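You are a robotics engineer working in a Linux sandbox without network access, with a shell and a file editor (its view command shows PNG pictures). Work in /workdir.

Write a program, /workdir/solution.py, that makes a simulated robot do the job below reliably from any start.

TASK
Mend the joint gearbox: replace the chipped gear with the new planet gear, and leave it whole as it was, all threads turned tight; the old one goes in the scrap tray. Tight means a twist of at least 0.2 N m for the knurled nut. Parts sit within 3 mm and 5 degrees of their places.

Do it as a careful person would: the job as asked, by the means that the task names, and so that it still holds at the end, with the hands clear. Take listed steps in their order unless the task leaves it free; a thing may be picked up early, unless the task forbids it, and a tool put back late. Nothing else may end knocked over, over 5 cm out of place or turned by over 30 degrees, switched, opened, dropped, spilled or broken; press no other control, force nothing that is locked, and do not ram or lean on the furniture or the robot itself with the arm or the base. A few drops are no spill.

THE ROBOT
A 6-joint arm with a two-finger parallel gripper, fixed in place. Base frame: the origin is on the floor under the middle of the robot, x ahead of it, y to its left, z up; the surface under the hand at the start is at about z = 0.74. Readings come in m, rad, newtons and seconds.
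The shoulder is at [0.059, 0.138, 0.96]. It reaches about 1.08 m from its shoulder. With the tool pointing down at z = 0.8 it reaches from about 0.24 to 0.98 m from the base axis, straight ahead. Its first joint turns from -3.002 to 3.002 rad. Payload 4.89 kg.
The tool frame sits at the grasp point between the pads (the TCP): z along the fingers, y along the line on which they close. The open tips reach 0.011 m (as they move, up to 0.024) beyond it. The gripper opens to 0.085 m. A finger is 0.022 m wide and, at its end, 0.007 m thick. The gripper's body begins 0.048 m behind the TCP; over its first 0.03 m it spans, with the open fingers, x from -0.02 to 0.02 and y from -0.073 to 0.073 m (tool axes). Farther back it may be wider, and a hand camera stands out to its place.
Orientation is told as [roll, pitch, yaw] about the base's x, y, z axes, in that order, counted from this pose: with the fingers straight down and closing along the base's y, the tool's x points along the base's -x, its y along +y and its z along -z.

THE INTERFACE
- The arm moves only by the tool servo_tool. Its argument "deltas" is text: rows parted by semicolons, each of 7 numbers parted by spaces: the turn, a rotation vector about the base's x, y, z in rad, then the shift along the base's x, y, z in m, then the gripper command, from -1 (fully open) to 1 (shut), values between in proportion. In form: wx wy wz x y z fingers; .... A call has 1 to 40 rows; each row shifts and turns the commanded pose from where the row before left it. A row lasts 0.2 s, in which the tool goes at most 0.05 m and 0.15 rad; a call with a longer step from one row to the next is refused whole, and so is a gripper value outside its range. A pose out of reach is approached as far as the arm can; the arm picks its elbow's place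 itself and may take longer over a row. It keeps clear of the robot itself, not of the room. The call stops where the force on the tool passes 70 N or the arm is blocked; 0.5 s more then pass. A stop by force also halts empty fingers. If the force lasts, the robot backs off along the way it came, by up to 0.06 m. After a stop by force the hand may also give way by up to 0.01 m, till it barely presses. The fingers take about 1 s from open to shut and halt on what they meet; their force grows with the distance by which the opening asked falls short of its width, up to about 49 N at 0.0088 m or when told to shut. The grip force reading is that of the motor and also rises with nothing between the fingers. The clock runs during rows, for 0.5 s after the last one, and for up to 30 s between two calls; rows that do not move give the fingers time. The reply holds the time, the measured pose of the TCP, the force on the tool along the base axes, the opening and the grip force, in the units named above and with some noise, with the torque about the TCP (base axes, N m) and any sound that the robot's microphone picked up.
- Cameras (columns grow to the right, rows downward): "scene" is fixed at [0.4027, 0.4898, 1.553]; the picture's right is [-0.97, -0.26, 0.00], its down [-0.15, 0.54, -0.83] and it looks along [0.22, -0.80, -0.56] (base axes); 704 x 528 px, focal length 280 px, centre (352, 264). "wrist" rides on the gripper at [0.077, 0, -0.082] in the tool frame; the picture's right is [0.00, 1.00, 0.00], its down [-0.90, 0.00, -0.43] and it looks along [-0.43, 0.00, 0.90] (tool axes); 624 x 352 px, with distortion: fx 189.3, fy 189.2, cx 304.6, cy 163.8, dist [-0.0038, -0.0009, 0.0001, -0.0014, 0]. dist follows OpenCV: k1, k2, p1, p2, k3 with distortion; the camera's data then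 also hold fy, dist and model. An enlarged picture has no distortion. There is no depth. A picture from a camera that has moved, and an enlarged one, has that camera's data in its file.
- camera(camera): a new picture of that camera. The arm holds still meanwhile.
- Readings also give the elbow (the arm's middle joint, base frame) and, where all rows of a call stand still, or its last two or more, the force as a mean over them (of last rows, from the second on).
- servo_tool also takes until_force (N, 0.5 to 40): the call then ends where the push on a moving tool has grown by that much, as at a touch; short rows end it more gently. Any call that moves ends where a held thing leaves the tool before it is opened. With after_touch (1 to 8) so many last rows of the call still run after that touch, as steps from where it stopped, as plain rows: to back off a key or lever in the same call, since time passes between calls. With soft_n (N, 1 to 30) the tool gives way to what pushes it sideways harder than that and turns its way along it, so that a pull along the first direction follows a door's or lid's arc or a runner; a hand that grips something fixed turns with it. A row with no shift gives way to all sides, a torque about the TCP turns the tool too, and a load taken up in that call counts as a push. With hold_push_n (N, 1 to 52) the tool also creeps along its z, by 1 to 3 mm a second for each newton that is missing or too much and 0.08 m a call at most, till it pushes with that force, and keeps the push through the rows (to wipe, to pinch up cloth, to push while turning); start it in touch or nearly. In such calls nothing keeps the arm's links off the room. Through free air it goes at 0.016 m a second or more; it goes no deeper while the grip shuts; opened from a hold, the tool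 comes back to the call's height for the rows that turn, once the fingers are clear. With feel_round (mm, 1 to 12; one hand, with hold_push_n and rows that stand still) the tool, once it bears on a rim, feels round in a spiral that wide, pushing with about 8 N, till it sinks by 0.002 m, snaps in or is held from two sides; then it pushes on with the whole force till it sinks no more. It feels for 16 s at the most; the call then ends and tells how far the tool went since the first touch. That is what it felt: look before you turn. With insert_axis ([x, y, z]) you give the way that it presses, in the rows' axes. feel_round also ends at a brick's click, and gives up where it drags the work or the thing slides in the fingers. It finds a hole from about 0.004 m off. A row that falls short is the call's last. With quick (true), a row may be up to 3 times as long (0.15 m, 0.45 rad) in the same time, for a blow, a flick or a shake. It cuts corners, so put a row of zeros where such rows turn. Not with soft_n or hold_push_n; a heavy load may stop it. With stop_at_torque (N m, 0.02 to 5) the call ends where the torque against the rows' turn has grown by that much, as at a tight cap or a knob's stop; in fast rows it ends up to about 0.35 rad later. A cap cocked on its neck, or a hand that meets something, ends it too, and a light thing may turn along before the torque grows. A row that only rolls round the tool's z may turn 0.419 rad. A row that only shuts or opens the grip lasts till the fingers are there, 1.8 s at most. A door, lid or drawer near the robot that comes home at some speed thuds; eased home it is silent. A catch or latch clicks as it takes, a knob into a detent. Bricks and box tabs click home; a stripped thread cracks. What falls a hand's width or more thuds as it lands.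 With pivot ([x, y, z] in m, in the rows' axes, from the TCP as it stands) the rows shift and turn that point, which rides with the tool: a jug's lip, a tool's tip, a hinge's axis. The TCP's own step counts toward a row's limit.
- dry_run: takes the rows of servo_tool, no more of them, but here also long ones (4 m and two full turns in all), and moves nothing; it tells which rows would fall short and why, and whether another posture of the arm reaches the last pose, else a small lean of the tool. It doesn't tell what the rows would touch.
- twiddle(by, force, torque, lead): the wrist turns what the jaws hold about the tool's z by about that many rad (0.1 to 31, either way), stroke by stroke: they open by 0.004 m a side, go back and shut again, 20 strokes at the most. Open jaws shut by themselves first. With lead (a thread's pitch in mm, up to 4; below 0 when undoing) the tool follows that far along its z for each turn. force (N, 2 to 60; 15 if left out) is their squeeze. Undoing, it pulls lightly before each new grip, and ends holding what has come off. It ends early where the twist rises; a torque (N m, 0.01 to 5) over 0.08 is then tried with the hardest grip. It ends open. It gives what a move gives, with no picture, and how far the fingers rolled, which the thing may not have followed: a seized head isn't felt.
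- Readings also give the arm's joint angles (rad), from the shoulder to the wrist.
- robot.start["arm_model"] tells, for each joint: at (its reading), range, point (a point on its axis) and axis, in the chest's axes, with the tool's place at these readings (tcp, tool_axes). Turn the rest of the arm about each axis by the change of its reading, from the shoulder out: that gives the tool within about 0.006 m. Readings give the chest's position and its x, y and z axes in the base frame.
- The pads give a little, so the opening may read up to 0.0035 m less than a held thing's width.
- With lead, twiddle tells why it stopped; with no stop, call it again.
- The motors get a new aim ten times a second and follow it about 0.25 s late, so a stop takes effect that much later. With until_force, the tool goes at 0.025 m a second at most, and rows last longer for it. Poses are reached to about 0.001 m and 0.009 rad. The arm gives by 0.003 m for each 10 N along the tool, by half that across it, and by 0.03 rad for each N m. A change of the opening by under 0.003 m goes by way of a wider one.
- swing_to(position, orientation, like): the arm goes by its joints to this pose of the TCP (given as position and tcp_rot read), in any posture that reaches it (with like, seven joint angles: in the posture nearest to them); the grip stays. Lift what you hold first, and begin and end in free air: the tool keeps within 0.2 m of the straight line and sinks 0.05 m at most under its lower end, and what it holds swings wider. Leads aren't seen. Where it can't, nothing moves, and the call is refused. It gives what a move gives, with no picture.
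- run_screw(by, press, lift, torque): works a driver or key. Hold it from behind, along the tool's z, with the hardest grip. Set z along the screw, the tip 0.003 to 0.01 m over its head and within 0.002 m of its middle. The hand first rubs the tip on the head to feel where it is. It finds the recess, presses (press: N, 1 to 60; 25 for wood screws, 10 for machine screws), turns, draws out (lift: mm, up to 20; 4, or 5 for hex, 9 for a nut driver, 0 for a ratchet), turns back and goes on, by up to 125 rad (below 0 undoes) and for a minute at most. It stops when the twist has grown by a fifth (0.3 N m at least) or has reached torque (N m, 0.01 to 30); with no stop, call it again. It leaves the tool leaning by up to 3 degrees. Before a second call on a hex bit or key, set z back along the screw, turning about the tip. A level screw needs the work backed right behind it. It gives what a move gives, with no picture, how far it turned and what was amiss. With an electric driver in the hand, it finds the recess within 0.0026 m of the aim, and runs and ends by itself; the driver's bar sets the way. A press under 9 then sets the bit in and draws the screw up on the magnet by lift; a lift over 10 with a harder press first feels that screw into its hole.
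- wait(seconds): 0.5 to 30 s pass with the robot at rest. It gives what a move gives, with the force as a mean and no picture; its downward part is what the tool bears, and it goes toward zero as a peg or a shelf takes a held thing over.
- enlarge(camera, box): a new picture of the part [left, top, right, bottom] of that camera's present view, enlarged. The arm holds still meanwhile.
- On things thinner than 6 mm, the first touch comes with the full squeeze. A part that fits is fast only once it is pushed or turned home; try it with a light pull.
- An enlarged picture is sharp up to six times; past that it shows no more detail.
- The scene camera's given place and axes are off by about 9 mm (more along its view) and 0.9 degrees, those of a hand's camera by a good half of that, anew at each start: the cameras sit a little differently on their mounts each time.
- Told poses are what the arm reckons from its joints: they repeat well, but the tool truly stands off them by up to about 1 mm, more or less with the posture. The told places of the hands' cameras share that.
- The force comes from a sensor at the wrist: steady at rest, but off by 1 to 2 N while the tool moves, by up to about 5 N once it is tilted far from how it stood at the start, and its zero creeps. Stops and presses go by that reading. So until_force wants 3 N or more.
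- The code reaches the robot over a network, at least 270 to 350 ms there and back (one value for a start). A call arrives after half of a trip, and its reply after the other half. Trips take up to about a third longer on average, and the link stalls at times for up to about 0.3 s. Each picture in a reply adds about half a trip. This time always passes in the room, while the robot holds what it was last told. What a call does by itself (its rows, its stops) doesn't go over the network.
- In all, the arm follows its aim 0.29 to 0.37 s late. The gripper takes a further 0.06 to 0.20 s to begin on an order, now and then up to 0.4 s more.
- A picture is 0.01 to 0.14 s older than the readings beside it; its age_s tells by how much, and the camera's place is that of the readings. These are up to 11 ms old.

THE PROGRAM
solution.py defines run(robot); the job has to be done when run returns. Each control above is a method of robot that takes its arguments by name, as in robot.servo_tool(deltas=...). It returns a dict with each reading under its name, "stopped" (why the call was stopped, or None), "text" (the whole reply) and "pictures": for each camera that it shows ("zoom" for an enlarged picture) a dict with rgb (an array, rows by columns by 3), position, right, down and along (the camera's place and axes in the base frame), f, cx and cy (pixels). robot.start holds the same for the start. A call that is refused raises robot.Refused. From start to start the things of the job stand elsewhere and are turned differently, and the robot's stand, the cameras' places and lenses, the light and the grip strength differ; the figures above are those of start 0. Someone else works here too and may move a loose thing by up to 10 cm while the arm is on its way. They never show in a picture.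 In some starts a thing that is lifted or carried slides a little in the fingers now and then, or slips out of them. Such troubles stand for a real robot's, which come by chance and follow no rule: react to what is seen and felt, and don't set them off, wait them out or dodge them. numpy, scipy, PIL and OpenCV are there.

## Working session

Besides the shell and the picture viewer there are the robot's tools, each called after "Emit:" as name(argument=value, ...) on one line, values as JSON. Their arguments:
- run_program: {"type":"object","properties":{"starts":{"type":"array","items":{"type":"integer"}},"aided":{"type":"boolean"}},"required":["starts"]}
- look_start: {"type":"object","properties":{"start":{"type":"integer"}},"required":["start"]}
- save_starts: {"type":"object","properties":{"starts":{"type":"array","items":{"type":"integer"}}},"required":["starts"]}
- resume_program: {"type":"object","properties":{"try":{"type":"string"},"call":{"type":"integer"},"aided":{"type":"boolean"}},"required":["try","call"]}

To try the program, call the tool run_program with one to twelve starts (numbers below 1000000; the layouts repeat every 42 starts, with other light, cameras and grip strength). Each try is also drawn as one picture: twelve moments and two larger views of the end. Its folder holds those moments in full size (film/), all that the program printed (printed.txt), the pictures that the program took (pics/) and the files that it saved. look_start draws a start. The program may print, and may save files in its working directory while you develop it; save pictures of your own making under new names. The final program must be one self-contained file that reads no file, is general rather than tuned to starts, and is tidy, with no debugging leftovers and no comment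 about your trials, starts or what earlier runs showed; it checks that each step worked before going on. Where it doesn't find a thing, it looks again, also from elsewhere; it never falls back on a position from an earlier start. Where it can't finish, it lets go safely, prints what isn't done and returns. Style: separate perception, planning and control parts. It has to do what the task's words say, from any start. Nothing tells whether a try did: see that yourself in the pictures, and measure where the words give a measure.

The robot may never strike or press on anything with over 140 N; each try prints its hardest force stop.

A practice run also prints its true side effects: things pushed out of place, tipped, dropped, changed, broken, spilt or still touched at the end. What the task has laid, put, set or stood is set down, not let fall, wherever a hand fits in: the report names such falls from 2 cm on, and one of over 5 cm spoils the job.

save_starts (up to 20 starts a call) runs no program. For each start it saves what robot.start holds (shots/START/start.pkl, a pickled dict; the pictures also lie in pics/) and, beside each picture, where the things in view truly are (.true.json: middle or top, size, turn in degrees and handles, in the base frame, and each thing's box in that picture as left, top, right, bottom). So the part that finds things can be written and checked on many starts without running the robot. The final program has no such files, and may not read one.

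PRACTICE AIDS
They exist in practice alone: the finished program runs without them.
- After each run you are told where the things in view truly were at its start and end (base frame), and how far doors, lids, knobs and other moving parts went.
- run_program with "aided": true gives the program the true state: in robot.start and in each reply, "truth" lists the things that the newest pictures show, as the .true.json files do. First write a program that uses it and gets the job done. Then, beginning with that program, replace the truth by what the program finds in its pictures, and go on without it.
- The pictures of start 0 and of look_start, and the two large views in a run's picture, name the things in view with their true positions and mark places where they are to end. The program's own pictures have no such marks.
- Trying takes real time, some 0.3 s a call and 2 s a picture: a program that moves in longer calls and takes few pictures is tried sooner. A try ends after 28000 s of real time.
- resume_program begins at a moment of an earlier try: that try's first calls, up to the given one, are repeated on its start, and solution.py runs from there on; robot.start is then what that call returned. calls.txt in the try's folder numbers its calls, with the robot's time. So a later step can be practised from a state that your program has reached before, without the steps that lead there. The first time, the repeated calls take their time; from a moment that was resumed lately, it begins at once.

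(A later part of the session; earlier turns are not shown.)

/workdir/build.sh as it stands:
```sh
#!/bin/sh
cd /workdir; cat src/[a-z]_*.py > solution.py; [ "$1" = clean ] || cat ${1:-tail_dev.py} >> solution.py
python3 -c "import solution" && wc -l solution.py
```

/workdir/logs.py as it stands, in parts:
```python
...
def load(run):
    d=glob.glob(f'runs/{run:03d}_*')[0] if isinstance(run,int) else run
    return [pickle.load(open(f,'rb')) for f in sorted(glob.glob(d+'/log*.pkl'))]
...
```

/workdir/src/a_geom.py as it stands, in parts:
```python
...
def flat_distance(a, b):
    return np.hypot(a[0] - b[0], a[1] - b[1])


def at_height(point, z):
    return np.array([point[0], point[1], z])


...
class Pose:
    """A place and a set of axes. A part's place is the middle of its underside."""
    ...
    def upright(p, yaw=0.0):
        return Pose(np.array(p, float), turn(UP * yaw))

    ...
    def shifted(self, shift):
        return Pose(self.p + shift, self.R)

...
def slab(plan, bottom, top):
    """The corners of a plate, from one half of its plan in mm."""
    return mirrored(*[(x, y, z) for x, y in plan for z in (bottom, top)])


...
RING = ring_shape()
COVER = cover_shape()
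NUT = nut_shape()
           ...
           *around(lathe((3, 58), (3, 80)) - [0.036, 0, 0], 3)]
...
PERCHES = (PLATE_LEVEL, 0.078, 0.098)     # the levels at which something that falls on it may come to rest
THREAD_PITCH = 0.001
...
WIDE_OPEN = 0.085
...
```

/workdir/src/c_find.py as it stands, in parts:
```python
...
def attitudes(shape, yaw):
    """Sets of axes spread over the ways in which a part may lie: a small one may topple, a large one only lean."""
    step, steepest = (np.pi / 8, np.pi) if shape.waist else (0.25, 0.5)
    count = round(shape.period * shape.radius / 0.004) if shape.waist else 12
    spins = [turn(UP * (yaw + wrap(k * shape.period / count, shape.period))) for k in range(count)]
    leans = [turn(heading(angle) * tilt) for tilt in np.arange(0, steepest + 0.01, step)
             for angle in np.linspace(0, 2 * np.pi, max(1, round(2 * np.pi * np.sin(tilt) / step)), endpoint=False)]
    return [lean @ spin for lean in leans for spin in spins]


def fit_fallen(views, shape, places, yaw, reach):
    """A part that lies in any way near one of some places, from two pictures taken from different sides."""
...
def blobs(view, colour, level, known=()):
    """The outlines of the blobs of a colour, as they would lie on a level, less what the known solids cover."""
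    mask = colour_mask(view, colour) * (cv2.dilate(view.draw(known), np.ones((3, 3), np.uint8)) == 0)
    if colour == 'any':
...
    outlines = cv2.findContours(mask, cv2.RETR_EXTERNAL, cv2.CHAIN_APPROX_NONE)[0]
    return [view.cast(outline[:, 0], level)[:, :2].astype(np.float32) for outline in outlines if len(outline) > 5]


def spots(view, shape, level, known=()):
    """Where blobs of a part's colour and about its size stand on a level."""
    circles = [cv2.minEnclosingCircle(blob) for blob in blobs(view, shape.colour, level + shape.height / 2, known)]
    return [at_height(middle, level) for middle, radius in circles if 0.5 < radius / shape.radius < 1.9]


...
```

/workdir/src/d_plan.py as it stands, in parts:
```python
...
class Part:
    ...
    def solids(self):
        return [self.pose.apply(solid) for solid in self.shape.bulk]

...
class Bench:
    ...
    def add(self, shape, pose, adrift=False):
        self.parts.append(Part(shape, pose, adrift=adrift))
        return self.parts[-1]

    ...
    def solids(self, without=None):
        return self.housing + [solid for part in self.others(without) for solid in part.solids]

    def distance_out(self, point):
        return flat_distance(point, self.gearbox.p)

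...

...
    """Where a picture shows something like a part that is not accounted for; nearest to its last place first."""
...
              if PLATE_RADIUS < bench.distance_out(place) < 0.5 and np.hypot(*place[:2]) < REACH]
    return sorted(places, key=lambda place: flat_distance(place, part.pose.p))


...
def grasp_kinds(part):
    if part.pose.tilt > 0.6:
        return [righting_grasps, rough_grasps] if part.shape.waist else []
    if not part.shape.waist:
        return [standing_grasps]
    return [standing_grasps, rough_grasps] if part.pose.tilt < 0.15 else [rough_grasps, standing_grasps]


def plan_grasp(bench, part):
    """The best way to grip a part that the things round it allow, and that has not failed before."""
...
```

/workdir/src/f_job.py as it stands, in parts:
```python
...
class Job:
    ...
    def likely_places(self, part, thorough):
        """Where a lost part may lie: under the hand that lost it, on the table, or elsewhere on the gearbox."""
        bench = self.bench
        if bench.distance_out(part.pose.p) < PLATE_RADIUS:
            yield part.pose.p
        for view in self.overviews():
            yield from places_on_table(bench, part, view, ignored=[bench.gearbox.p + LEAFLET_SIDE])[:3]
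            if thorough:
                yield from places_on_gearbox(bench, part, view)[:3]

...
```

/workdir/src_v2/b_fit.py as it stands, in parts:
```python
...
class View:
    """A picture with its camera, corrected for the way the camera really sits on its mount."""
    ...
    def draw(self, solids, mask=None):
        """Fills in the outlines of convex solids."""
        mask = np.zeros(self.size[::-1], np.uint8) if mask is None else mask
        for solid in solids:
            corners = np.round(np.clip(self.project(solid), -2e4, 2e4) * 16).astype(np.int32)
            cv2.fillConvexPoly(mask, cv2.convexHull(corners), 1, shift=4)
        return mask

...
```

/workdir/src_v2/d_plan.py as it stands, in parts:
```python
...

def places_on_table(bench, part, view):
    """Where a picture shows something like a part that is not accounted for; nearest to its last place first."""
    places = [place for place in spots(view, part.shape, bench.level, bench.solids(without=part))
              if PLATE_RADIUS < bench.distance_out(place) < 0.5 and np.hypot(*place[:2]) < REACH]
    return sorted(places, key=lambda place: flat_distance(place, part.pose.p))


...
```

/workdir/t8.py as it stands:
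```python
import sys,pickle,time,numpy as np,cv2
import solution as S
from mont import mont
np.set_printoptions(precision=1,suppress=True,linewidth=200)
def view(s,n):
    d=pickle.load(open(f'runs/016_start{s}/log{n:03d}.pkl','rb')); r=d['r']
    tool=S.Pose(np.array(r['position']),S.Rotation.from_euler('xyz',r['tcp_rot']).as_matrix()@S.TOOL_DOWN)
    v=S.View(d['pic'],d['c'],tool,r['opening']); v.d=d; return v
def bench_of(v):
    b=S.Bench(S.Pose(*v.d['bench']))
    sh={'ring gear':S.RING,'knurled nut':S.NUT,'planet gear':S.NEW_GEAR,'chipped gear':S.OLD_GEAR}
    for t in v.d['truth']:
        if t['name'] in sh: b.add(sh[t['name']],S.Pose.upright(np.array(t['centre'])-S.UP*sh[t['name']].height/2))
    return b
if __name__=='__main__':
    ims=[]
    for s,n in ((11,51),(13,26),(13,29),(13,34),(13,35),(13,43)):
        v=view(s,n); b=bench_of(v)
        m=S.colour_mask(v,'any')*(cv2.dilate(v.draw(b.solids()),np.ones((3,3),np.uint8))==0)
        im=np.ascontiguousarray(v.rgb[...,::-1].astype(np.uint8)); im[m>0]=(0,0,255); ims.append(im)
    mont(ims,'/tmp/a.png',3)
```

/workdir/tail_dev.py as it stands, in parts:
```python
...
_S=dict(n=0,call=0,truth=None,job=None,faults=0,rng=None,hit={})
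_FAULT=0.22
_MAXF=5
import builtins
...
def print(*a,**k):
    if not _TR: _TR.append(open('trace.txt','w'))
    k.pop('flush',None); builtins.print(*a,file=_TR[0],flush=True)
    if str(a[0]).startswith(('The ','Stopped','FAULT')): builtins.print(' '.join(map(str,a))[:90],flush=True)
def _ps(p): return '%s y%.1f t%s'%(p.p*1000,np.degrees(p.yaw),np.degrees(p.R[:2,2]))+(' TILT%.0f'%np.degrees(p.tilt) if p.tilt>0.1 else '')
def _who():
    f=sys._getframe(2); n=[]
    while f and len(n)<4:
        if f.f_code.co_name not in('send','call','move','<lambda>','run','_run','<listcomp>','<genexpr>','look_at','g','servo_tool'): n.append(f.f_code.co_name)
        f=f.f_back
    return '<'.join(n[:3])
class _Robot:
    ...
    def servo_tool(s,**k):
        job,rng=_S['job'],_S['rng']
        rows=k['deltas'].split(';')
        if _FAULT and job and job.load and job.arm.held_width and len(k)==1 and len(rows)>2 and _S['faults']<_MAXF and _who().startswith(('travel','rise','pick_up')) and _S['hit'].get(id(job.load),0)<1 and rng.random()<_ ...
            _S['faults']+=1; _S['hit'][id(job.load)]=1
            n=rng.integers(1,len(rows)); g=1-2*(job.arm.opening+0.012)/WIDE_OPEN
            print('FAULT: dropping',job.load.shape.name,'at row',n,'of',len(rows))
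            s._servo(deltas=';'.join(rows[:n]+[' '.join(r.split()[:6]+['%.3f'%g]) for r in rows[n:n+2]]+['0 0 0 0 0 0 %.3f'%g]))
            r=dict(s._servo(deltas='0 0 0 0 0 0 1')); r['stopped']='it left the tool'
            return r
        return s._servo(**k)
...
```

View /tmp/a.png

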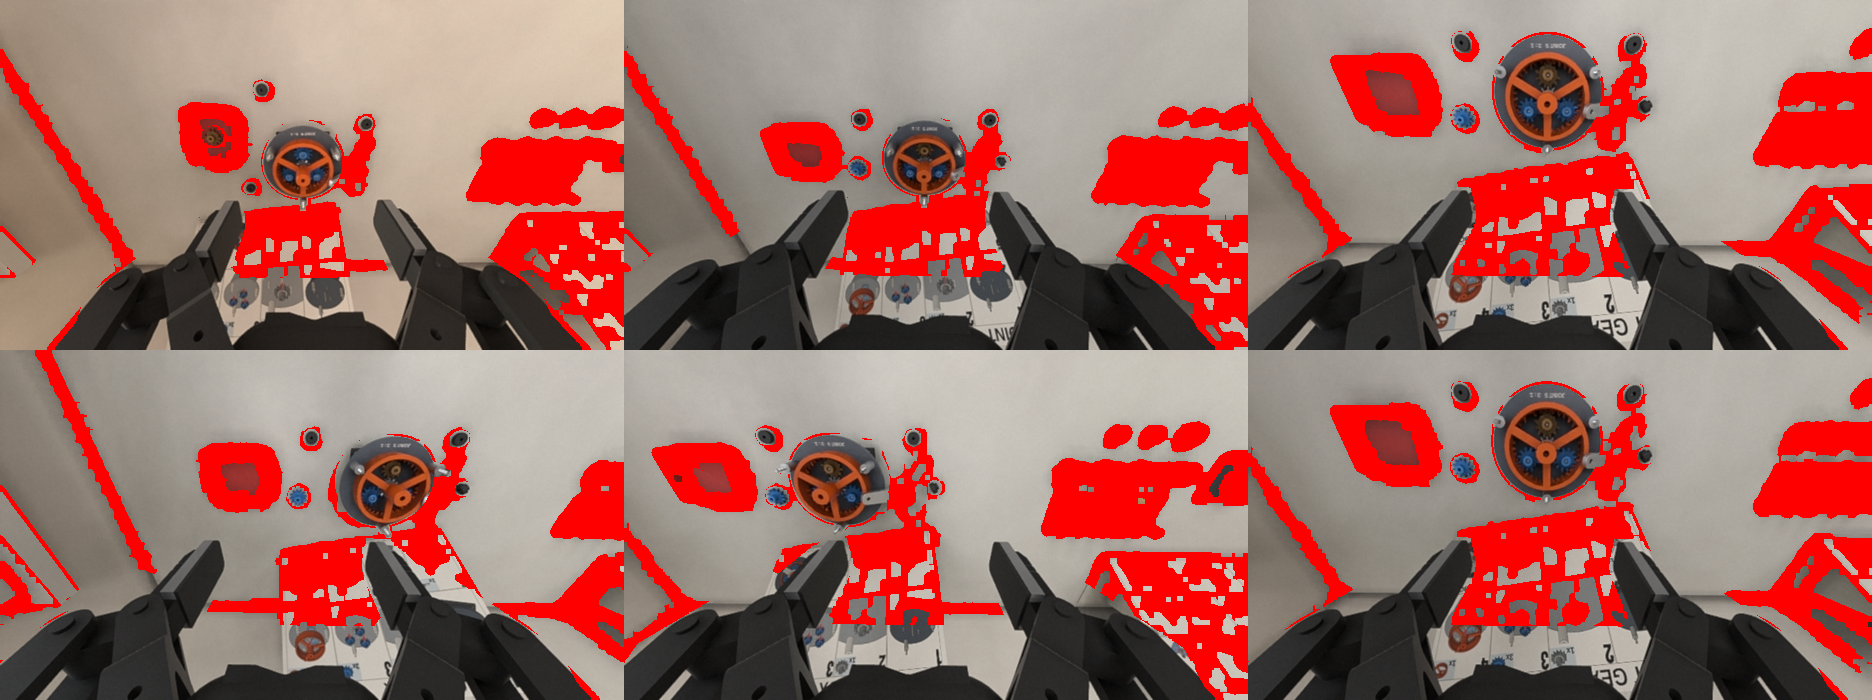

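```bash
cd /workdir && python3 - <<'E'
def sub(path, old, new):
    s=open(path).read()
    assert s.count(old)==1, (path, old[:60], s.count(old))
    open(path,'w').write(s.replace(old,new))
A,F,P,C,J='src/a_geom.py','src/c_find.py','src/d_plan.py','src/e_ctrl.py','src/f_job.py'
sub(F,"""np.ones((3, 3), np.uint8)) == 0)
    outlines""","""np.ones((3, 3), np.uint8)) == 0)
    if colour == 'any':
        mask = cv2.medianBlur(mask, 13)     # leaves out the thin fringes of the known things
    outlines""")
sub(P,"""    def behind_gearbox(self, point):
        \"\"\"Whether a place is where the leaflet stands, whose pictures look like parts.\"\"\"
        return point[0] > self.gearbox.p[0] + 0.145 and abs(point[1] - self.gearbox.p[1]) < 0.22

""","")
sub(P,"""def places_on_table(bench, part, view):""","""def places_on_table(bench, part, view, ignored=()):""")
sub(P,"""    places = [place for place in spots(view, part.shape, bench.level, bench.solids(without=part))
""","""    places = [place for place in spots(view, part.shape, bench.level, [*bench.solids(without=part), *ignored])
""")
sub(A,"""PERCHES = ""","""LEAFLET_SIDE = slab([(145, 200), (900, 200)], 0, 1)     # behind it stands the leaflet, whose pictures look like parts
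PERCHES = """)
sub(J,"""[place for place in places_on_table(bench, part, view) if not bench.behind_gearbox(place)][:3]""",
"""places_on_table(bench, part, view, ignored=[bench.gearbox.p + LEAFLET_SIDE])[:3]""")
sub('src/b_fit.py',"(0.25, 0.5)","(0.25, 0.75)")
sub(P,"""    if part.pose.tilt > 0.6:
        return [righting_grasps, rough_grasps] if part.shape.waist else []
    if not part.shape.waist:
        return [standing_grasps]
""","""    if not part.shape.waist:
        return [standing_grasps]
    if part.pose.tilt > 0.6:
        return [righting_grasps, rough_grasps]
""")
E
./build.sh clean; cat > t9.py <<'E'
import glob,re,sys
from t8 import *
def view2(f):
    d=pickle.load(open(f,'rb')); r=d['r']
    tool=S.Pose(np.array(r['position']),S.Rotation.from_euler('xyz',r['tcp_rot']).as_matrix()@S.TOOL_DOWN)
    v=S.View(d['pic'],d['c'],tool,r['opening']); v.d=d; return v
def bench2(v):
    b=bench_of(v)
    for t in v.d['truth']:
        if t['name']=='scrap': b.add(S.TRAY,S.Pose.upright(S.at_height(t['top'],0.74),np.radians(t['yaw'])))
    return b
if __name__=='__main__':
  n=0
  for run in sorted(glob.glob('runs/016_*')):
    out=[]
    for f in sorted(glob.glob(run+'/log*.pkl')):
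        d=pickle.load(open(f,'rb'))
        if not d['tag'].startswith('overviews') or not d['truth']: continue
        c=[t for t in d['truth'] if t['name']=='bearing cover']
        if not c or c[0]['centre'][2]>0.82: continue
        v=view2(f); b=bench2(v); true=np.array(c[0]['centre'])
        part=b.add(S.COVER,S.Pose.upright(true),adrift=True)
        pl=S.places_on_table(b,part,v,[b.gearbox.p+S.LEAFLET_SIDE])
        out.append('%s:%s/%d'%(f[-7:-4],round(S.flat_distance(pl[0],true)*1000) if pl else None,len(pl)))
    print(run,*out)
E
python3 -c "
import pickle;print([t for t in pickle.load(open('runs/016_start13/log029.pkl','rb'))['truth'] if 'scrap' in t['name'] or 'cover' in t['name']])"; python3 t9.py
```

```text
1590 solution.py
[{'name': 'bearing cover', 'centre': [0.779, 0.261, 0.779], 'size': [0.166, 0.144, 0.023], 'yaw': -61.0, 'tilt': 41, 'foot_top_z': [0.699, 0.859]}, {'name': 'scrap', 'top': [0.735, -0.178, 0.744], 'size': [0.124, 0.104], 'yaw': -90.0}, {'name': 'scrap tray', 'centre': [0.735, -0.178, 0.755], 'size': [0.13, 0.11, 0.03], 'yaw': -90.0, 'tilt': 0, 'foot_top_z': [0.74, 0.77]}]
runs/016_start0 030:40/2
runs/016_start1 023:13/4 041:80/3
runs/016_start11 026:21/2 037:21/3 051:24/2 056:19/3 059:24/2 062:19/3 069:21/2 074:20/2 079:26/2
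runs/016_start13 026:14/2 029:18/2 034:16/2 035:22/2 040:19/2 043:21/2 044:18/3 045:30/2
runs/016_start16 026:17/2 043:16/4 051:17/4 058:14/2
runs/016_start18 029:13/2 038:12/3 046:12/4
runs/016_start19 023:16/2 029:16/3 044:17/3
runs/016_start2 026:19/2 028:20/2 044:21/2 055:21/2 059:21/2
runs/016_start4 026:18/2 028:18/2
runs/016_start5 026:30/2
runs/016_start7 026:15/2 030:13/2 032:14/2 033:432/2 034:15/2 035:14/3 036:13/2 043:13/3
runs/016_start9 026:13/2 039:52/3Traceback (most recent call last):
  File "<stdin>", line 24, in <module>
  File "<stdin>", line 3, in sub
AssertionError: ('src/b_fit.py', '(0.25, 0.5)', 0)
```

```bash
cd /workdir && python3 - <<'E'
def sub(path, old, new):
    s=open(path).read()
    assert s.count(old)==1, (path, old[:60], s.count(old))
    open(path,'w').write(s.replace(old,new))
A,F,P,C,J='src/a_geom.py','src/c_find.py','src/d_plan.py','src/e_ctrl.py','src/f_job.py'
sub(F,"(0.25, 0.5)","(0.25, 0.75)")
sub(P,"""    if part.pose.tilt > 0.6:
        return [righting_grasps, rough_grasps] if part.shape.waist else []
    if not part.shape.waist:
        return [standing_grasps]
""","""    if not part.shape.waist:
        return [standing_grasps]
    if part.pose.tilt > 0.6:
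        return [righting_grasps, rough_grasps]
""")
E
./build.sh clean; cat > t10.py <<'E'
from t9 import *
from multiprocessing import Pool
def job(a):
    s,n,place,reach=a
    vs=[view2(f'runs/016_start{s}/log{k:03d}.pkl') for k in (n,n+1)]
    t0=time.process_time()
    f=S.fit_fallen(vs,S.COVER,[np.array([*place,740])/1000],0.0,reach)
    b=bench2(vs[0]); part=b.add(S.COVER,f.pose); part.seat=b.gearbox.shifted(S.UP*0.092)
    g=S.plan_grasp(b,part)
    return '%s %s S%.2f tilt %.0f cpu%.0f grasp %s'%(a,f.pose.p*1000,f.support,np.degrees(f.pose.tilt),time.process_time()-t0,g and (g.square,np.degrees(g.pose.tool_yaw).round()))
cases=[(5,27,(493,325)),(11,57,(778,323)),(11,60,(750,335)),(11,63,(786,307)),(11,75,(750,318)),(11,80,(757,339)),(13,30,(753,216)),(13,27,(743,-137)),(11,52,(689,13))]
with Pool(4) as p:
    for r in p.map(job,[(*c,reach) for reach in (0.03,0.045) for c in cases]): print(r)
E
nproc; OMP_NUM_THREADS=1 OPENBLAS_NUM_THREADS=1 python3 t10.py
```

```text
1590 solution.py
2
(5, 27, (493, 325), 0.03) [519.1 319.  775.1] S0.87 tilt 40 cpu21 grasp (True, np.float64(-16.0))
(11, 57, (778, 323), 0.03) [764.3 296.5 796.2] S0.34 tilt 46 cpu20 grasp None
(11, 60, (750, 335), 0.03) [770.2 352.5 776.6] S0.84 tilt 40 cpu20 grasp (True, np.float64(33.0))
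(11, 63, (786, 307), 0.03) [776.  271.6 742.4] S0.33 tilt 19 cpu21 grasp None
(11, 75, (750, 318), 0.03) [764.5 296.5 806.4] S0.33 tilt 43 cpu21 grasp (False, np.float64(58.0))
(11, 80, (757, 339), 0.03) [770.3 352.6 776.1] S0.86 tilt 40 cpu20 grasp (True, np.float64(33.0))
(13, 30, (753, 216), 0.03) [748.7 186.2 794.6] S0.31 tilt 44 cpu22 grasp None
(13, 27, (743, -137), 0.03) [ 761.1 -132.7  760.9] S0.31 tilt 43 cpu21 grasp (True, np.float64(-2.0))
(11, 52, (689, 13), 0.03) [669.7  32.1 781. ] S0.35 tilt 48 cpu21 grasp (True, np.float64(53.0))
(5, 27, (493, 325), 0.045) [519.1 319.  775.1] S0.87 tilt 40 cpu21 grasp (True, np.float64(-16.0))
(11, 57, (778, 323), 0.045) [755.8 281.1 775.8] S0.39 tilt 41 cpu21 grasp None
(11, 60, (750, 335), 0.045) [766.3 295.2 794.5] S0.29 tilt 30 cpu21 grasp (False, np.float64(51.0))
(11, 63, (786, 307), 0.045) [750.5 266.7 785.9] S0.40 tilt 38 cpu21 grasp None
(11, 75, (750, 318), 0.045) [754.  279.7 767.3] S0.33 tilt 32 cpu21 grasp None
(11, 80, (757, 339), 0.045) [772.3 287.  768.5] S0.30 tilt 47 cpu21 grasp None
(13, 30, (753, 216), 0.045) [757.8 174.2 797. ] S0.39 tilt 42 cpu22 grasp None
(13, 27, (743, -137), 0.045) [ 761.4 -135.5  763.5] S0.34 tilt 46 cpu20 grasp (True, np.float64(-7.0))
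(11, 52, (689, 13), 0.045) [676.6  32.3 781.1] S0.29 tilt 48 cpu20 grasp (True, np.float64(56.0))
```

```bash
cd /workdir && cat > t10.py <<'E'
from t9 import *
from multiprocessing import Pool
def cands(s,n):
    v=view2(f'runs/016_start{s}/log{n:03d}.pkl'); b=bench2(v)
    true=np.array([t for t in v.d['truth'] if t['name']=='bearing cover'][0]['centre'])
    part=b.add(S.COVER,S.Pose.upright(true),adrift=True)
    return tuple((S.places_on_table(b,part,v,[b.gearbox.p+S.LEAFLET_SIDE])[0][:2]*1000).round().tolist())
def job(a):
    s,n,place,reach,mask=a
    vs=[view2(f'runs/016_start{s}/log{k:03d}.pkl') for k in (n,n+1)]
    b=bench2(vs[0])
    if mask:
        for v in vs: v.draw(b.solids(),v.hand_mask)
    t0=time.process_time()
    f=S.fit_fallen(vs,S.COVER,[np.array([*place,740])/1000],0.0,reach)
    return '%s %s S%.2f tilt %.0f cpu%.0f'%(a,f.pose.p*1000,f.support,np.degrees(f.pose.tilt),time.process_time()-t0)
cases=[(5,27,cands(5,26)),(11,60,cands(11,51)),(11,80,cands(11,56)),(11,60,cands(11,62)),(13,30,cands(13,26)),(13,30,cands(13,29)),(13,30,(753,216)),(11,57,(778,323)),(13,27,(743,-137))]
with Pool(2) as p:
    for r in p.map(job,[(*c,*o) for o in ((0.018,0),(0.03,0),(0.03,1)) for c in cases]): print(r)
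E
OMP_NUM_THREADS=1 OPENBLAS_NUM_THREADS=1 python3 t10.py
```

```text
(5, 27, (495.0, 325.0), 0.018, 0) [519.1 319.  775.1] S0.87 tilt 40 cpu9
(11, 60, (763.0, 370.0), 0.018, 0) [770.2 352.5 776.6] S0.84 tilt 40 cpu9
(11, 80, (772.0, 377.0), 0.018, 0) [770.3 352.6 776.1] S0.86 tilt 40 cpu10
(11, 60, (773.0, 379.0), 0.018, 0) [770.2 352.5 776.6] S0.84 tilt 40 cpu9
(13, 30, (765.0, 260.0), 0.018, 0) [763.  249.5 776.5] S0.87 tilt 41 cpu9
(13, 30, (769.0, 276.0), 0.018, 0) [763.  249.5 776.5] S0.87 tilt 41 cpu9
(13, 30, (753, 216), 0.018, 0) [763.1 195.6 760.9] S0.31 tilt 41 cpu8
(11, 57, (778, 323), 0.018, 0) [764.3 297.1 778.7] S0.33 tilt 30 cpu8
(13, 27, (743, -137), 0.018, 0) [ 758.6 -139.   770.3] S0.33 tilt 49 cpu8
(5, 27, (495.0, 325.0), 0.03, 0) [519.1 319.  775.1] S0.87 tilt 40 cpu19
(11, 60, (763.0, 370.0), 0.03, 0) [770.2 352.5 776.6] S0.84 tilt 40 cpu20
(11, 80, (772.0, 377.0), 0.03, 0) [770.3 352.6 776.1] S0.86 tilt 40 cpu21
(11, 60, (773.0, 379.0), 0.03, 0) [770.2 352.5 776.6] S0.84 tilt 40 cpu19
(13, 30, (765.0, 260.0), 0.03, 0) [763.  249.5 776.5] S0.87 tilt 41 cpu20
(13, 30, (769.0, 276.0), 0.03, 0) [763.  249.5 776.5] S0.87 tilt 41 cpu19
(13, 30, (753, 216), 0.03, 0) [748.7 186.2 794.6] S0.31 tilt 44 cpu18
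(11, 57, (778, 323), 0.03, 0) [764.3 296.5 796.2] S0.34 tilt 46 cpu18
(13, 27, (743, -137), 0.03, 0) [ 761.1 -132.7  760.9] S0.31 tilt 43 cpu19
(5, 27, (495.0, 325.0), 0.03, 1) [519.4 318.9 773.9] S0.91 tilt 40 cpu17
(11, 60, (763.0, 370.0), 0.03, 1) [770.2 352.4 776.4] S0.81 tilt 40 cpu18
(11, 80, (772.0, 377.0), 0.03, 1) [770.3 352.4 775.7] S0.86 tilt 40 cpu17
(11, 60, (773.0, 379.0), 0.03, 1) [770.2 352.4 776.4] S0.81 tilt 40 cpu18
(13, 30, (765.0, 260.0), 0.03, 1) [763.2 249.4 775.7] S0.85 tilt 41 cpu17
(13, 30, (769.0, 276.0), 0.03, 1) [763.2 249.4 775.7] S0.85 tilt 41 cpu16
(13, 30, (753, 216), 0.03, 1) [763.2 250.5 752.4] S0.30 tilt 32 cpu10
(11, 57, (778, 323), 0.03, 1) [767.  351.  766.6] S0.42 tilt 11 cpu11
(13, 27, (743, -137), 0.03, 1) [ 759.9 -146.2  765.2] S0.06 tilt 30 cpu8
```

```bash
cd /workdir && python3 - <<'E'
s=open('tail_dev.py').read()
old=s[s.index("        if _FAULT and job and job.load"):s.index("            print('FAULT: dropping'")]
new='''        n=None
        if job and job.load and job.arm.held_width and len(k)==1 and len(rows)>2 and _S['faults']<_MAXF and _who().startswith(('travel','rise','pick_up')) and _S['hit'].get(id(job.load),0)<_PER:
            if _EDGE and job.load.shape in(COVER,RING):
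                ps=job.arm.aim.p+np.cumsum([[float(x) for x in r.split()[3:6]] for r in rows],0)
                d=np.array([job.bench.distance_out(p) for p in ps]); want=rng.uniform(0.025,0.11)
                if d.max()-d.min()>0.1: n=int(np.clip(np.argmin(abs(d-want)),1,len(rows)-1))
            elif rng.random()<_FAULT*(0.5 if job.load.shape is NUT else 1.3): n=rng.integers(1,len(rows))
        if n:
            _S['faults']+=1; _S['hit'][id(job.load)]=_S['hit'].get(id(job.load),0)+1
            g=1-2*(job.arm.opening+0.012)/WIDE_OPEN
'''
s=s.replace(old,new).replace("_FAULT=0.22\n_MAXF=5","_FAULT=0.0\n_EDGE=True\n_PER=2\n_MAXF=5")
s=s.replace("if str(a[0]).startswith(('The ','Stopped','FAULT'))","if str(a[0]).startswith(('The gearbox','Stopped','The hand'))")
open('tail_dev.py','w').write(s)
E
./build.sh
```

```text
1674 solution.py
```

Emit:
run_program(starts=[3,5,6,8,10,11,13,15], aided=true)

```text
start 3: the program ran to its end; ended at 1053 s after 407 calls; force stops 0; side effects: none; picture: runs/017_start3/film.png
truly, at the start (base frame, m): sun gear middle [0.64, 0.227, 0.809], turned -90.0 degrees; planet gear middle [0.549, 0.118, 0.751], turned -100.0 degrees; planet gear middle [0.658, 0.196, 0.809], turned -75.0 degrees; planet gear middle [0.658, 0.259, 0.809], turned -75.0 degrees; ring gear middle [0.64, 0.228, 0.831], turned -90.0 degrees; bearing cover middle [0.657, 0.227, 0.843], turned -90.0 degrees; knurled nut middle [0.719, 0.227, 0.848], turned -90.0 degrees; knurled nut middle [0.6, 0.296, 0.848], turned -90.0 degrees; knurled nut middle [0.6, 0.159, 0.848], turned -90.0 degrees; chipped gear middle [0.604, 0.226, 0.809], turned -75.0 degrees; scrap top [0.681, 0.019, 0.744], turned -98.0 degrees; scrap tray middle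 [0.681, 0.019, 0.755], turned -98.0 degrees
truly, at the end (base frame, m): sun gear middle [0.64, 0.227, 0.809], turned -90.0 degrees; planet gear middle [0.604, 0.227, 0.809], turned -105.0 degrees; planet gear middle [0.658, 0.196, 0.809], turned -75.0 degrees; planet gear middle [0.658, 0.259, 0.809], turned -75.0 degrees; ring gear middle [0.64, 0.227, 0.831], turned 150.0 degrees; bearing cover middle [0.61, 0.252, 0.84], turned -79.0 degrees; knurled nut middle [0.785, -0.128, 0.748], turned -136.0 degrees; knurled nut middle [0.557, 0.376, 0.748], turned -148.0 degrees; knurled nut middle [0.529, 0.024, 0.748], turned -128.0 degrees; chipped gear middle [0.682, 0.018, 0.755], turned -72.0 degrees; scrap top [0.681, 0.019, 0.744], turned -98.0 degrees; scrap tray middle [0.681, 0.019, 0.755], turned -98.0 degrees
Stopped: the bearing cover is nowhere to be seen. Not done: put back the bearing cover; pu

start 5: the program ran to its end; ended at 519 s after 182 calls; force stops 0; side effects: none; picture: runs/017_start5/film.png
truly, at the start (base frame, m): sun gear middle [0.64, 0.277, 0.809], turned -90.0 degrees; planet gear middle [0.692, 0.458, 0.751], turned 150.0 degrees; planet gear middle [0.658, 0.246, 0.809], turned -75.0 degrees; planet gear middle [0.658, 0.309, 0.809], turned -75.0 degrees; ring gear middle [0.64, 0.278, 0.831], turned -90.0 degrees; bearing cover middle [0.657, 0.277, 0.843], turned -90.0 degrees; knurled nut middle [0.719, 0.277, 0.848], turned -90.0 degrees; knurled nut middle [0.6, 0.346, 0.848], turned -90.0 degrees; knurled nut middle [0.6, 0.209, 0.848], turned -90.0 degrees; chipped gear middle [0.604, 0.276, 0.809], turned -75.0 degrees; scrap top [0.594, 0.104, 0.744], turned 152.0 degrees
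truly, at the end (base frame, m): sun gear middle [0.64, 0.277, 0.809], turned -90.0 degrees; planet gear middle [0.692, 0.458, 0.751], turned 150.0 degrees; planet gear middle [0.658, 0.246, 0.809], turned -75.0 degrees; planet gear middle [0.658, 0.309, 0.809], turned -75.0 degrees; ring gear middle [0.64, 0.277, 0.831], turned -90.0 degrees; bearing cover middle [0.616, 0.355, 0.832], turned -72.0 degrees; knurled nut middle [0.748, 0.142, 0.748], turned -138.0 degrees; knurled nut middle [0.557, 0.426, 0.748], turned -150.0 degrees; knurled nut middle [0.48, 0.206, 0.748], turned -135.0 degrees; chipped gear middle [0.604, 0.276, 0.809], turned -75.0 degrees; scrap top [0.594, 0.104, 0.744], turned 152.0 degrees; scrap tray middle [0.594, 0.104, 0.755], turned 152.0 degrees
Stopped: the bearing cover is nowhere to be seen. Not done: take off the bearing cover; ta

start 6: the program ran to its end; ended at 420 s after 165 calls; force stops 0; side effects: none; picture: runs/017_start6/film.png
truly, at the start (base frame, m): sun gear middle [0.79, 0.077, 0.809], turned -90.0 degrees; planet gear middle [0.678, 0.14, 0.751], turned -154.0 degrees; planet gear middle [0.808, 0.046, 0.809], turned -75.0 degrees; ring gear middle [0.79, 0.078, 0.831], turned -90.0 degrees; bearing cover middle [0.807, 0.077, 0.843], turned -90.0 degrees; knurled nut middle [0.869, 0.077, 0.848], turned -90.0 degrees; knurled nut middle [0.75, 0.146, 0.848], turned -90.0 degrees; knurled nut middle [0.75, 0.009, 0.848], turned -90.0 degrees; chipped gear middle [0.754, 0.076, 0.809], turned -75.0 degrees; scrap top [0.785, -0.228, 0.744], turned -90.0 degrees
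truly, at the end (base frame, m): planet gear middle [0.678, 0.14, 0.751], turned -154.0 degrees; planet gear middle [0.808, 0.046, 0.809], turned -75.0 degrees; planet gear middle [0.808, 0.109, 0.809], turned -75.0 degrees; ring gear middle [0.79, 0.077, 0.831], turned -90.0 degrees; bearing cover middle [0.803, 0.131, 0.842], turned -85.0 degrees; knurled nut middle [0.794, 0.265, 0.748], turned -122.0 degrees; knurled nut middle [0.707, 0.237, 0.748], turned -127.0 degrees; knurled nut middle [0.697, -0.067, 0.748], turned -116.0 degrees; chipped gear middle [0.754, 0.076, 0.809], turned -75.0 degrees; scrap top [0.785, -0.228, 0.744], turned -90.0 degrees; leaflet middle [1.037, 0.171, 0.873], turned -92.0 degrees
Stopped: the bearing cover is nowhere to be seen. Not done: take off the bearing cover; ta

start 8: the program ran to its end; ended at 650 s after 265 calls; force stops 0; side effects: none; picture: runs/017_start8/film.png
truly, at the start (base frame, m): planet gear middle [0.644, -0.03, 0.751], turned -122.0 degrees; planet gear middle [0.808, 0.096, 0.809], turned -75.0 degrees; planet gear middle [0.808, 0.159, 0.809], turned -75.0 degrees; ring gear middle [0.79, 0.128, 0.831], turned -90.0 degrees; bearing cover middle [0.807, 0.127, 0.843], turned -90.0 degrees; knurled nut middle [0.869, 0.127, 0.848], turned -90.0 degrees; knurled nut middle [0.75, 0.196, 0.848], turned -90.0 degrees; knurled nut middle [0.75, 0.059, 0.848], turned -90.0 degrees; chipped gear middle [0.754, 0.126, 0.809], turned -75.0 degrees; scrap top [0.785, -0.178, 0.744], turned -90.0 degrees
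truly, at the end (base frame, m): sun gear middle [0.79, 0.128, 0.809], turned -90.0 degrees; planet gear middle [0.644, -0.03, 0.751], turned -122.0 degrees; planet gear middle [0.808, 0.096, 0.809], turned -75.0 degrees; planet gear middle [0.808, 0.159, 0.809], turned -75.0 degrees; ring gear middle [0.672, 0.386, 0.775], turned 21.0 degrees; bearing cover middle [0.6, 0.221, 0.751], turned -58.0 degrees; knurled nut middle [0.838, -0.036, 0.748], turned -125.0 degrees; knurled nut middle [0.712, 0.266, 0.748], turned -151.0 degrees; knurled nut middle [0.721, -0.028, 0.748], turned -120.0 degrees; chipped gear middle [0.754, 0.126, 0.809], turned -74.0 degrees; scrap top [0.785, -0.178, 0.744], turned -90.0 degrees
Stopped: too much went wrong with the ring gear. Not done: take off the ring gear; put the

start 10: the program ran to its end; ended at 1172 s after 484 calls; force stops 0; side effects: none; picture: runs/017_start10/film.png
truly, at the start (base frame, m): sun gear middle [0.79, 0.227, 0.809], turned -90.0 degrees; planet gear middle [0.683, 0.17, 0.751], turned -34.0 degrees; planet gear middle [0.808, 0.259, 0.809], turned -75.0 degrees; ring gear middle [0.79, 0.227, 0.831], turned -90.0 degrees; bearing cover middle [0.807, 0.227, 0.843], turned -90.0 degrees; knurled nut middle [0.869, 0.227, 0.848], turned -90.0 degrees; knurled nut middle [0.75, 0.296, 0.848], turned -90.0 degrees; knurled nut middle [0.75, 0.159, 0.848], turned -90.0 degrees; chipped gear middle [0.754, 0.226, 0.809], turned -75.0 degrees; scrap top [0.785, -0.078, 0.744], turned -90.0 degrees
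truly, at the end (base frame, m): sun gear middle [0.79, 0.227, 0.809], turned -90.0 degrees; planet gear middle [0.754, 0.228, 0.809], turned -45.0 degrees; planet gear middle [0.808, 0.196, 0.809], turned -75.0 degrees; planet gear middle [0.808, 0.258, 0.809], turned -77.0 degrees; ring gear middle [0.79, 0.227, 0.831], turned -91.0 degrees; bearing cover middle [0.807, 0.227, 0.843], turned -90.0 degrees; knurled nut middle [0.869, 0.227, 0.848], turned -179.0 degrees; knurled nut middle [0.75, 0.296, 0.848], turned 176.0 degrees; knurled nut middle [0.75, 0.159, 0.848], turned -174.0 degrees; chipped gear middle [0.785, -0.079, 0.755], turned -76.0 degrees; scrap top [0.785, -0.078, 0.744], turned -90.0 degrees
The gearbox is mended.

start 11: the program ran to its end; ended at 1339 s after 540 calls; force stops 0; side effects: none; picture: runs/017_start11/film.png
truly, at the start (base frame, m): sun gear middle [0.74, 0.227, 0.809], turned -90.0 degrees; planet gear middle [0.673, 0.138, 0.751], turned -73.0 degrees; planet gear middle [0.758, 0.196, 0.809], turned -75.0 degrees; planet gear middle [0.758, 0.259, 0.809], turned -75.0 degrees; ring gear middle [0.74, 0.228, 0.831], turned -90.0 degrees; bearing cover middle [0.757, 0.227, 0.843], turned -90.0 degrees; knurled nut middle [0.819, 0.227, 0.848], turned -90.0 degrees; knurled nut middle [0.7, 0.296, 0.848], turned -90.0 degrees; knurled nut middle [0.7, 0.159, 0.848], turned -90.0 degrees; chipped gear middle [0.704, 0.226, 0.809], turned -75.0 degrees; scrap top [0.685, 0.012, 0.744], turned -6.0 degrees; scrap tray middle [0.685, 0.012, 0.755], turned -6.0 degrees
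truly, at the end (base frame, m): sun gear middle [0.74, 0.228, 0.809], turned -92.0 degrees; planet gear middle [0.704, 0.228, 0.809], turned -72.0 degrees; planet gear middle [0.758, 0.196, 0.809], turned -72.0 degrees; planet gear middle [0.758, 0.259, 0.809], turned -74.0 degrees; ring gear middle [0.74, 0.227, 0.831], turned -89.0 degrees; bearing cover middle [0.757, 0.228, 0.843], turned -90.0 degrees; knurled nut middle [0.819, 0.227, 0.848], turned 180.0 degrees; knurled nut middle [0.701, 0.296, 0.848], turned 172.0 degrees; knurled nut middle [0.7, 0.159, 0.848], turned -173.0 degrees; chipped gear middle [0.685, 0.012, 0.755], turned -73.0 degrees; scrap top [0.685, 0.012, 0.744], turned -6.0 degrees; scrap tray middle [0.685, 0.012, 0.755], turned -6.0 degrees
The gearbox is mended.

start 13: the program ran to its end; ended at 703 s after 291 calls; force stops 0; side effects: none; picture: runs/017_start13/film.png
truly, at the start (base frame, m): sun gear middle [0.74, 0.127, 0.809], turned -90.0 degrees; planet gear middle [0.786, -0.048, 0.751], turned -141.0 degrees; planet gear middle [0.758, 0.159, 0.809], turned -75.0 degrees; ring gear middle [0.74, 0.128, 0.831], turned -90.0 degrees; bearing cover middle [0.757, 0.127, 0.843], turned -90.0 degrees; knurled nut middle [0.819, 0.127, 0.848], turned -90.0 degrees; knurled nut middle [0.7, 0.196, 0.848], turned -90.0 degrees; knurled nut middle [0.7, 0.059, 0.848], turned -90.0 degrees; chipped gear middle [0.704, 0.126, 0.809], turned -75.0 degrees; scrap top [0.735, -0.178, 0.744], turned -90.0 degrees
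truly, at the end (base frame, m): sun gear middle [0.74, 0.127, 0.809], turned -90.0 degrees; planet gear middle [0.786, -0.048, 0.751], turned -141.0 degrees; planet gear middle [0.758, 0.096, 0.809], turned -76.0 degrees; planet gear middle [0.758, 0.158, 0.809], turned -76.0 degrees; ring gear middle [0.506, -0.006, 0.775], turned -135.0 degrees; bearing cover middle [0.676, 0.442, 0.751], turned -68.0 degrees; knurled nut middle [0.762, 0.308, 0.748], turned -119.0 degrees; knurled nut middle [0.656, 0.275, 0.748], turned -135.0 degrees; knurled nut middle [0.656, -0.021, 0.748], turned -118.0 degrees; chipped gear middle [0.704, 0.126, 0.809], turned -75.0 degrees; scrap top [0.735, -0.178, 0.744], turned -90.0 degrees
Stopped: too much went wrong with the ring gear. Not done: take off the ring gear; put the

start 15: the program ran to its end; ended at 734 s after 294 calls; force stops 0; side effects: none; picture: runs/017_start15/film.png
truly, at the start (base frame, m): planet gear middle [0.724, 0.053, 0.751], turned -114.0 degrees; planet gear middle [0.758, 0.209, 0.809], turned -75.0 degrees; ring gear middle [0.74, 0.178, 0.831], turned -90.0 degrees; bearing cover middle [0.757, 0.177, 0.843], turned -90.0 degrees; knurled nut middle [0.819, 0.177, 0.848], turned -90.0 degrees; knurled nut middle [0.7, 0.246, 0.848], turned -90.0 degrees; knurled nut middle [0.7, 0.109, 0.848], turned -90.0 degrees; chipped gear middle [0.704, 0.176, 0.809], turned -75.0 degrees; scrap top [0.735, -0.127, 0.744], turned -90.0 degrees
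truly, at the end (base frame, m): sun gear middle [0.74, 0.177, 0.809], turned -90.0 degrees; planet gear middle [0.724, 0.053, 0.751], turned -114.0 degrees; planet gear middle [0.758, 0.146, 0.809], turned -75.0 degrees; planet gear middle [0.758, 0.209, 0.809], turned -75.0 degrees; ring gear middle [0.518, 0.192, 0.775], turned -114.0 degrees; bearing cover middle [0.705, 0.487, 0.751], turned -70.0 degrees; knurled nut middle [0.827, 0.021, 0.748], turned -133.0 degrees; knurled nut middle [0.655, 0.325, 0.748], turned -138.0 degrees; knurled nut middle [0.627, 0.033, 0.748], turned -123.0 degrees; chipped gear middle [0.704, 0.176, 0.809], turned -75.0 degrees; scrap top [0.735, -0.127, 0.744], turned -90.0 degrees; leaflet middle [0.983, 0.277, 0.873], turned -93.0 degrees
Stopped: too much went wrong with the ring gear. Not done: take off the ring gear; put the
```

```bash
cd /workdir && for s in 3 5 6 8 10 11 13 15; do echo == $s; grep -E "FAULT|fit_fallen|^The |^Stopped" runs/017_start$s/trace.txt | cut -c1-165 | head -14 | uniq; done | sed 's/fit_fallen //; s/ cpu.*//' 
```

```text
== 3
FAULT: dropping bearing cover at row 1 of 9
The bearing cover: it slipped out of the fingers.
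   L23 bearing cover [592.3 240.1 811.6] y-60.3 t[11.1 -4.7] TILT12 S0.37 d [ 19.6 -17.8  13.1] TRUE [508. 264.] z0.74 y-44.0 t0
   L26 bearing cover [496.3 251.4 740.9] y46.1 t[-0.2  0.1] S0.84 d [22.4 -4.7  0.4] TRUE [508. 264.] z0.74 y-44.0 t0
FAULT: dropping ring gear at row 2 of 9
The ring gear: it slipped out of the fingers.
   L32 ring gear [592.2 167.5 794.1] y-17.6 t[-28.1 -36. ] TILT53 S0.75 d [-5.6 22.9 53.6] TRUE [576. 147.] z0.719 y-2.0 t53
The ring gear: the fingers met something on the way down.
FAULT: dropping ring gear at row 6 of 10
The ring gear: it slipped out of the fingers.
   L49 ring gear [584.6 189.5 818.5] y-34.7 t[-9.7  9.2] TILT13 S0.18 d [-12.2 -19.4  20. ] TRUE [582. 128.] z0.723 y117.0 t40
== 5
FAULT: dropping bearing cover at row 3 of 13
The bearing cover: it slipped out of the fingers.
   L24 bearing cover [604.5 165.5 780.7] y-0.2 t[-22.1  33.6] TILT45 S0.33 d [-19.5  -0.9  40.9] TRUE [616. 355.] z0.769 y-72.0 t35
   L27 bearing cover [603.5 185.  761.7] y-34.6 t[-18.7 -19.5] TILT28 S0.39 d [-20.3  27.7  22. ] TRUE [616. 355.] z0.769 y-72.0 t35
   L32 bearing cover [601.3 180.6 761.6] y-31.0 t[-16.2 -18.5] TILT25 S0.34 d [-19.6  12.5  21.8] TRUE [616. 355.] z0.769 y-72.0 t35
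   L35 bearing cover [600.9 181.6 760.4] y-31.3 t[-17.2 -19.5] TILT27 S0.40 d [-21.9  25.4  20.7] TRUE [616. 355.] z0.769 y-72.0 t35
   L38 bearing cover [654.1 299.8 827.1] y-1.2 t[21.5 35.3] TILT46 S0.48 d [12.3 14.1 29.3] TRUE [616. 355.] z0.769 y-72.0 t35
   L41 bearing cover [624.3 267.6 863.3] y-12.0 t[33.2 23.8] TILT45 S0.43 d [18.9 18.7 65.5] TRUE [616. 355.] z0.769 y-72.0 t35
Stopped: the bearing cover is nowhere to be seen. Not done: take off the bearing cover; take off the ring gear; put the chipped gear in the scrap tray; put in the ne
== 6
FAULT: dropping bearing cover at row 2 of 13
The bearing cover: it slipped out of the fingers.
   L24 bearing cover [ 756.  -174.2  746.8] y1.5 t[ -2.5 -15.6] TILT16 S0.31 d [-25.1 -16.4   7. ] TRUE [803. 131.] z0.825 y-85.0 t3
   L30 bearing cover [ 757.6 -172.3  726.5] y1.8 t[-2.4 -9.2] TILT10 S0.33 d [-24.1 -17.7 -13.2] TRUE [803. 131.] z0.825 y-85.0 t3
   L33 bearing cover [ 817.4 -175.   741. ] y-61.1 t[13.7 -8. ] TILT16 S0.42 d [ 24.9 -16.4   1.2] TRUE [803. 131.] z0.825 y-85.0 t3
Stopped: the bearing cover is nowhere to be seen. Not done: take off the bearing cover; take off the ring gear; put the chipped gear in the scrap tray; put in the ne
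== 8
FAULT: dropping bearing cover at row 1 of 9
The bearing cover: it slipped out of the fingers.
   L23 bearing cover [730.8 144.5 837.6] y0.5 t[32.7 19.7] TILT42 S0.38 d [  9.5 -13.8  39.5] TRUE [646. 181.] z0.74 y-58.0 t0
   L26 bearing cover [631.8 171.9 740.5] y32.0 t[-0.2  0.2] S0.88 d [-0.6 -1.   0.3] TRUE [646. 181.] z0.74 y-58.0 t0
FAULT: dropping ring gear at row 1 of 12
The ring gear: it slipped out of the fingers.
   L31 ring gear [779.2 172.4 811.5] y-2.2 t[-2.2 15.8] TILT16 S0.88 d [  5.  -26.6  13.4] TRUE [778. 180.] z0.789 y-93.0 t16
FAULT: dropping ring gear at row 1 of 9
The ring gear: it slipped out of the fingers.
   L34 ring gear [671.4 387.4 777.5] y36.8 t[-7.7 30.6] TILT33 S0.56 d [ -4.1 -19.9  37.3] TRUE [672. 386.] z0.708 y21.0 t146
The ring gear: the fingers did not close on it.
== 10
FAULT: dropping bearing cover at row 3 of 9
The bearing cover: it slipped out of the fingers.
   L24 bearing cover [667.3 275.7 774.3] y-24.8 t[-32.8  15.2] TILT39 S0.85 d [ 22.1 -12.   34.4] TRUE [673. 273.] z0.74 y-115.0 t39
FAULT: dropping ring gear at row 1 of 10
The ring gear: it slipped out of the fingers.
   L28 ring gear [762.6 194.1 812.2] y1.5 t[-11.5   0.1] TILT12 S0.85 d [33.3  6.5 14.3] TRUE [757. 194.] z0.797 y-88.0 t12
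FAULT: dropping ring gear at row 1 of 9
The ring gear: it slipped out of the fingers.
   L31 ring gear [733.8 181.5 789.9] y-40.6 t[-18.  -38.1] TILT47 S0.27 d [-4.2 42.4 50.1] TRUE [717. 173.] z0.757 y-62.0 t34
   L34 ring gear [737.4 181.2 788.3] y26.8 t[-32.6  -7. ] TILT36 S0.34 d [17.7 12.2 48.5] TRUE [717. 173.] z0.757 y-62.0 t34
   L37 ring gear [730.8 153.3 784.2] y-61.9 t[-33.1 -19.1] TILT42 S0.19 d [ 7.5 18.  44.3] TRUE [717. 173.] z0.757 y-62.0 t34
   L39 ring gear [729.7 191.1 789. ] y-61.0 t[-37.1  25.2] TILT51 S0.23 d [ 40.7 -28.8  49.2] TRUE [717. 173.] z0.757 y-62.0 t34
   L43 ring gear [733.9 181.3 789.8] y-40.9 t[-17.7 -38. ] TILT47 S0.28 d [-4.9 41.5 50. ] TRUE [717. 173.] z0.757 y-62.0 t34
   L45 ring gear [732.2 184.5 800.1] y26.8 t[-26.2 -19.3] TILT35 S0.86 d [17.1  1.2  2.2] TRUE [717. 173.] z0.757 y-62.0 t34
== 11
FAULT: dropping bearing cover at row 1 of 13
The bearing cover: it slipped out of the fingers.
   L23 bearing cover [725.7 271.7 858.2] y0.1 t[19.2 11.2] TILT23 S0.49 d [ 11.  -26.2  59.5] TRUE [748. 266.] z0.811 y-90.0 t15
   L26 bearing cover [702.   28.4 785.9] y20.8 t[ 3.2 39.7] TILT44 S0.26 d [ 18.9 -13.9  45.2] TRUE [748. 266.] z0.811 y-90.0 t15
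   L29 bearing cover [725.7  35.6 761.7] y15.0 t[ 7.1 42.7] TILT49 S0.30 d [26.2 10.7 21. ] TRUE [748. 266.] z0.811 y-90.0 t15
   L33 bearing cover [680.8  88.9 744. ] y-27.4 t[  0.1 -12.2] TILT12 S0.29 d [17.4 12.6  3.3] TRUE [748. 266.] z0.811 y-90.0 t15
   L35 bearing cover [744.9  42.4 738.8] y29.9 t[-20.8 -10.2] TILT24 S0.32 d [-10.9   8.3  -1.9] TRUE [748. 266.] z0.811 y-90.0 t15
   L37 bearing cover [727.2 271.7 857.3] y1.0 t[15.2 10.4] TILT19 S0.50 d [ 12.6 -26.3  58.6] TRUE [748. 266.] z0.811 y-90.0 t15
The bearing cover: it slipped out of the fingers.
   L40 bearing cover [723.2 265.7 843.6] y8.0 t[  9.8 -10.3] TILT14 S0.83 d [-4.1 -6.  44.9] TRUE [742. 265.] z0.811 y-83.0 t15
FAULT: dropping bearing cover at row 1 of 12
The bearing cover: it slipped out of the fingers.
   L43 bearing cover [823.2 352.8 740.9] y52.8 t[0.3 1. ] S0.87 d [ 22.2 -15.9   0.2] TRUE [833. 366.] z0.74 y-37.0 t0
FAULT: dropping ring gear at row 1 of 9
== 13
FAULT: dropping bearing cover at row 3 of 13
The bearing cover: it slipped out of the fingers.
   L24 bearing cover [740.4 254.2 775.1] y12.3 t[11.2 35. ] TILT40 S0.89 d [ -8.  -22.3  35.1] TRUE [758. 263.] z0.7 y-71.0 t40
FAULT: dropping bearing cover at row 1 of 7
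The bearing cover: it slipped out of the fingers.
   L27 bearing cover [737.  337.2 753. ] y20.7 t[-4.3  6.6] TILT8 S0.96 d [ -6.6 -27.6  13. ] TRUE [752. 344.] z0.739 y-69.0 t8
The bearing cover: the fingers did not close on it.
   L31 bearing cover [720.1 360.1 740. ] y22.3 t[ 0.2 -0. ] S0.93 d [ 3.6 11.  -0. ] TRUE [735. 367.] z0.74 y-68.0 t0
FAULT: dropping ring gear at row 1 of 8
The ring gear: it slipped out of the fingers.
   L36 ring gear [701.7 101.7 811.4] y8.5 t[-13.4  -4.8] TILT14 S0.84 d [32.8 -7.9 13.4] TRUE [694.  99.] z0.792 y-81.0 t14
FAULT: dropping ring gear at row 1 of 6
The ring gear: it slipped out of the fingers.
   L39 ring gear [506.3  -5.9 777.3] y-29.4 t[31.7  6.5] TILT34 S0.57 d [-9.3  8.9 37.3] TRUE [506.  -6.] z0.698 y-135.0 t145
== 15
FAULT: dropping bearing cover at row 1 of 13
The bearing cover: it slipped out of the fingers.
   L23 bearing cover [743.  230.4 815.5] y-37.2 t[ 12.3 -21.6] TILT26 S0.35 d [ 22.3 -18.8  17.5] TRUE [803. 353.] z0.715 y-70.0 t24
   L26 bearing cover [785.8 343.4 763.7] y17.6 t[ 5.1 22.8] TILT24 S0.88 d [  1.7 -17.1  23.8] TRUE [803. 353.] z0.715 y-70.0 t24
FAULT: dropping bearing cover at row 1 of 8
The bearing cover: it slipped out of the fingers.
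   L29 bearing cover [780.3 371.5 740.1] y20.2 t[0.2 0.5] S0.88 d [7.  4.5 0.2] TRUE [797. 378.] z0.74 y-70.0 t0
FAULT: dropping ring gear at row 1 of 8
The ring gear: it slipped out of the fingers.
   L34 ring gear [702.9 164.7 829.5] y13.9 t[-33.    2.7] TILT35 S0.42 d [37.8 -7.5 31.5] TRUE [694. 174.] z0.791 y-92.0 t26
   L40 ring gear [702.  165.8 829.5] y1.9 t[-25.8   1.1] TILT27 S0.40 d [36.9 -6.4 31.6] TRUE [694. 174.] z0.791 y-92.0 t26
   L43 ring gear [697.2 159.4 828.6] y-0.7 t[-6.9 24.5] TILT26 S0.94 d [-1.6 -7.8 30.6] TRUE [694. 174.] z0.791 y-92.0 t26
FAULT: dropping ring gear at row 1 of 7
The ring gear: it slipped out of the fingers.
```

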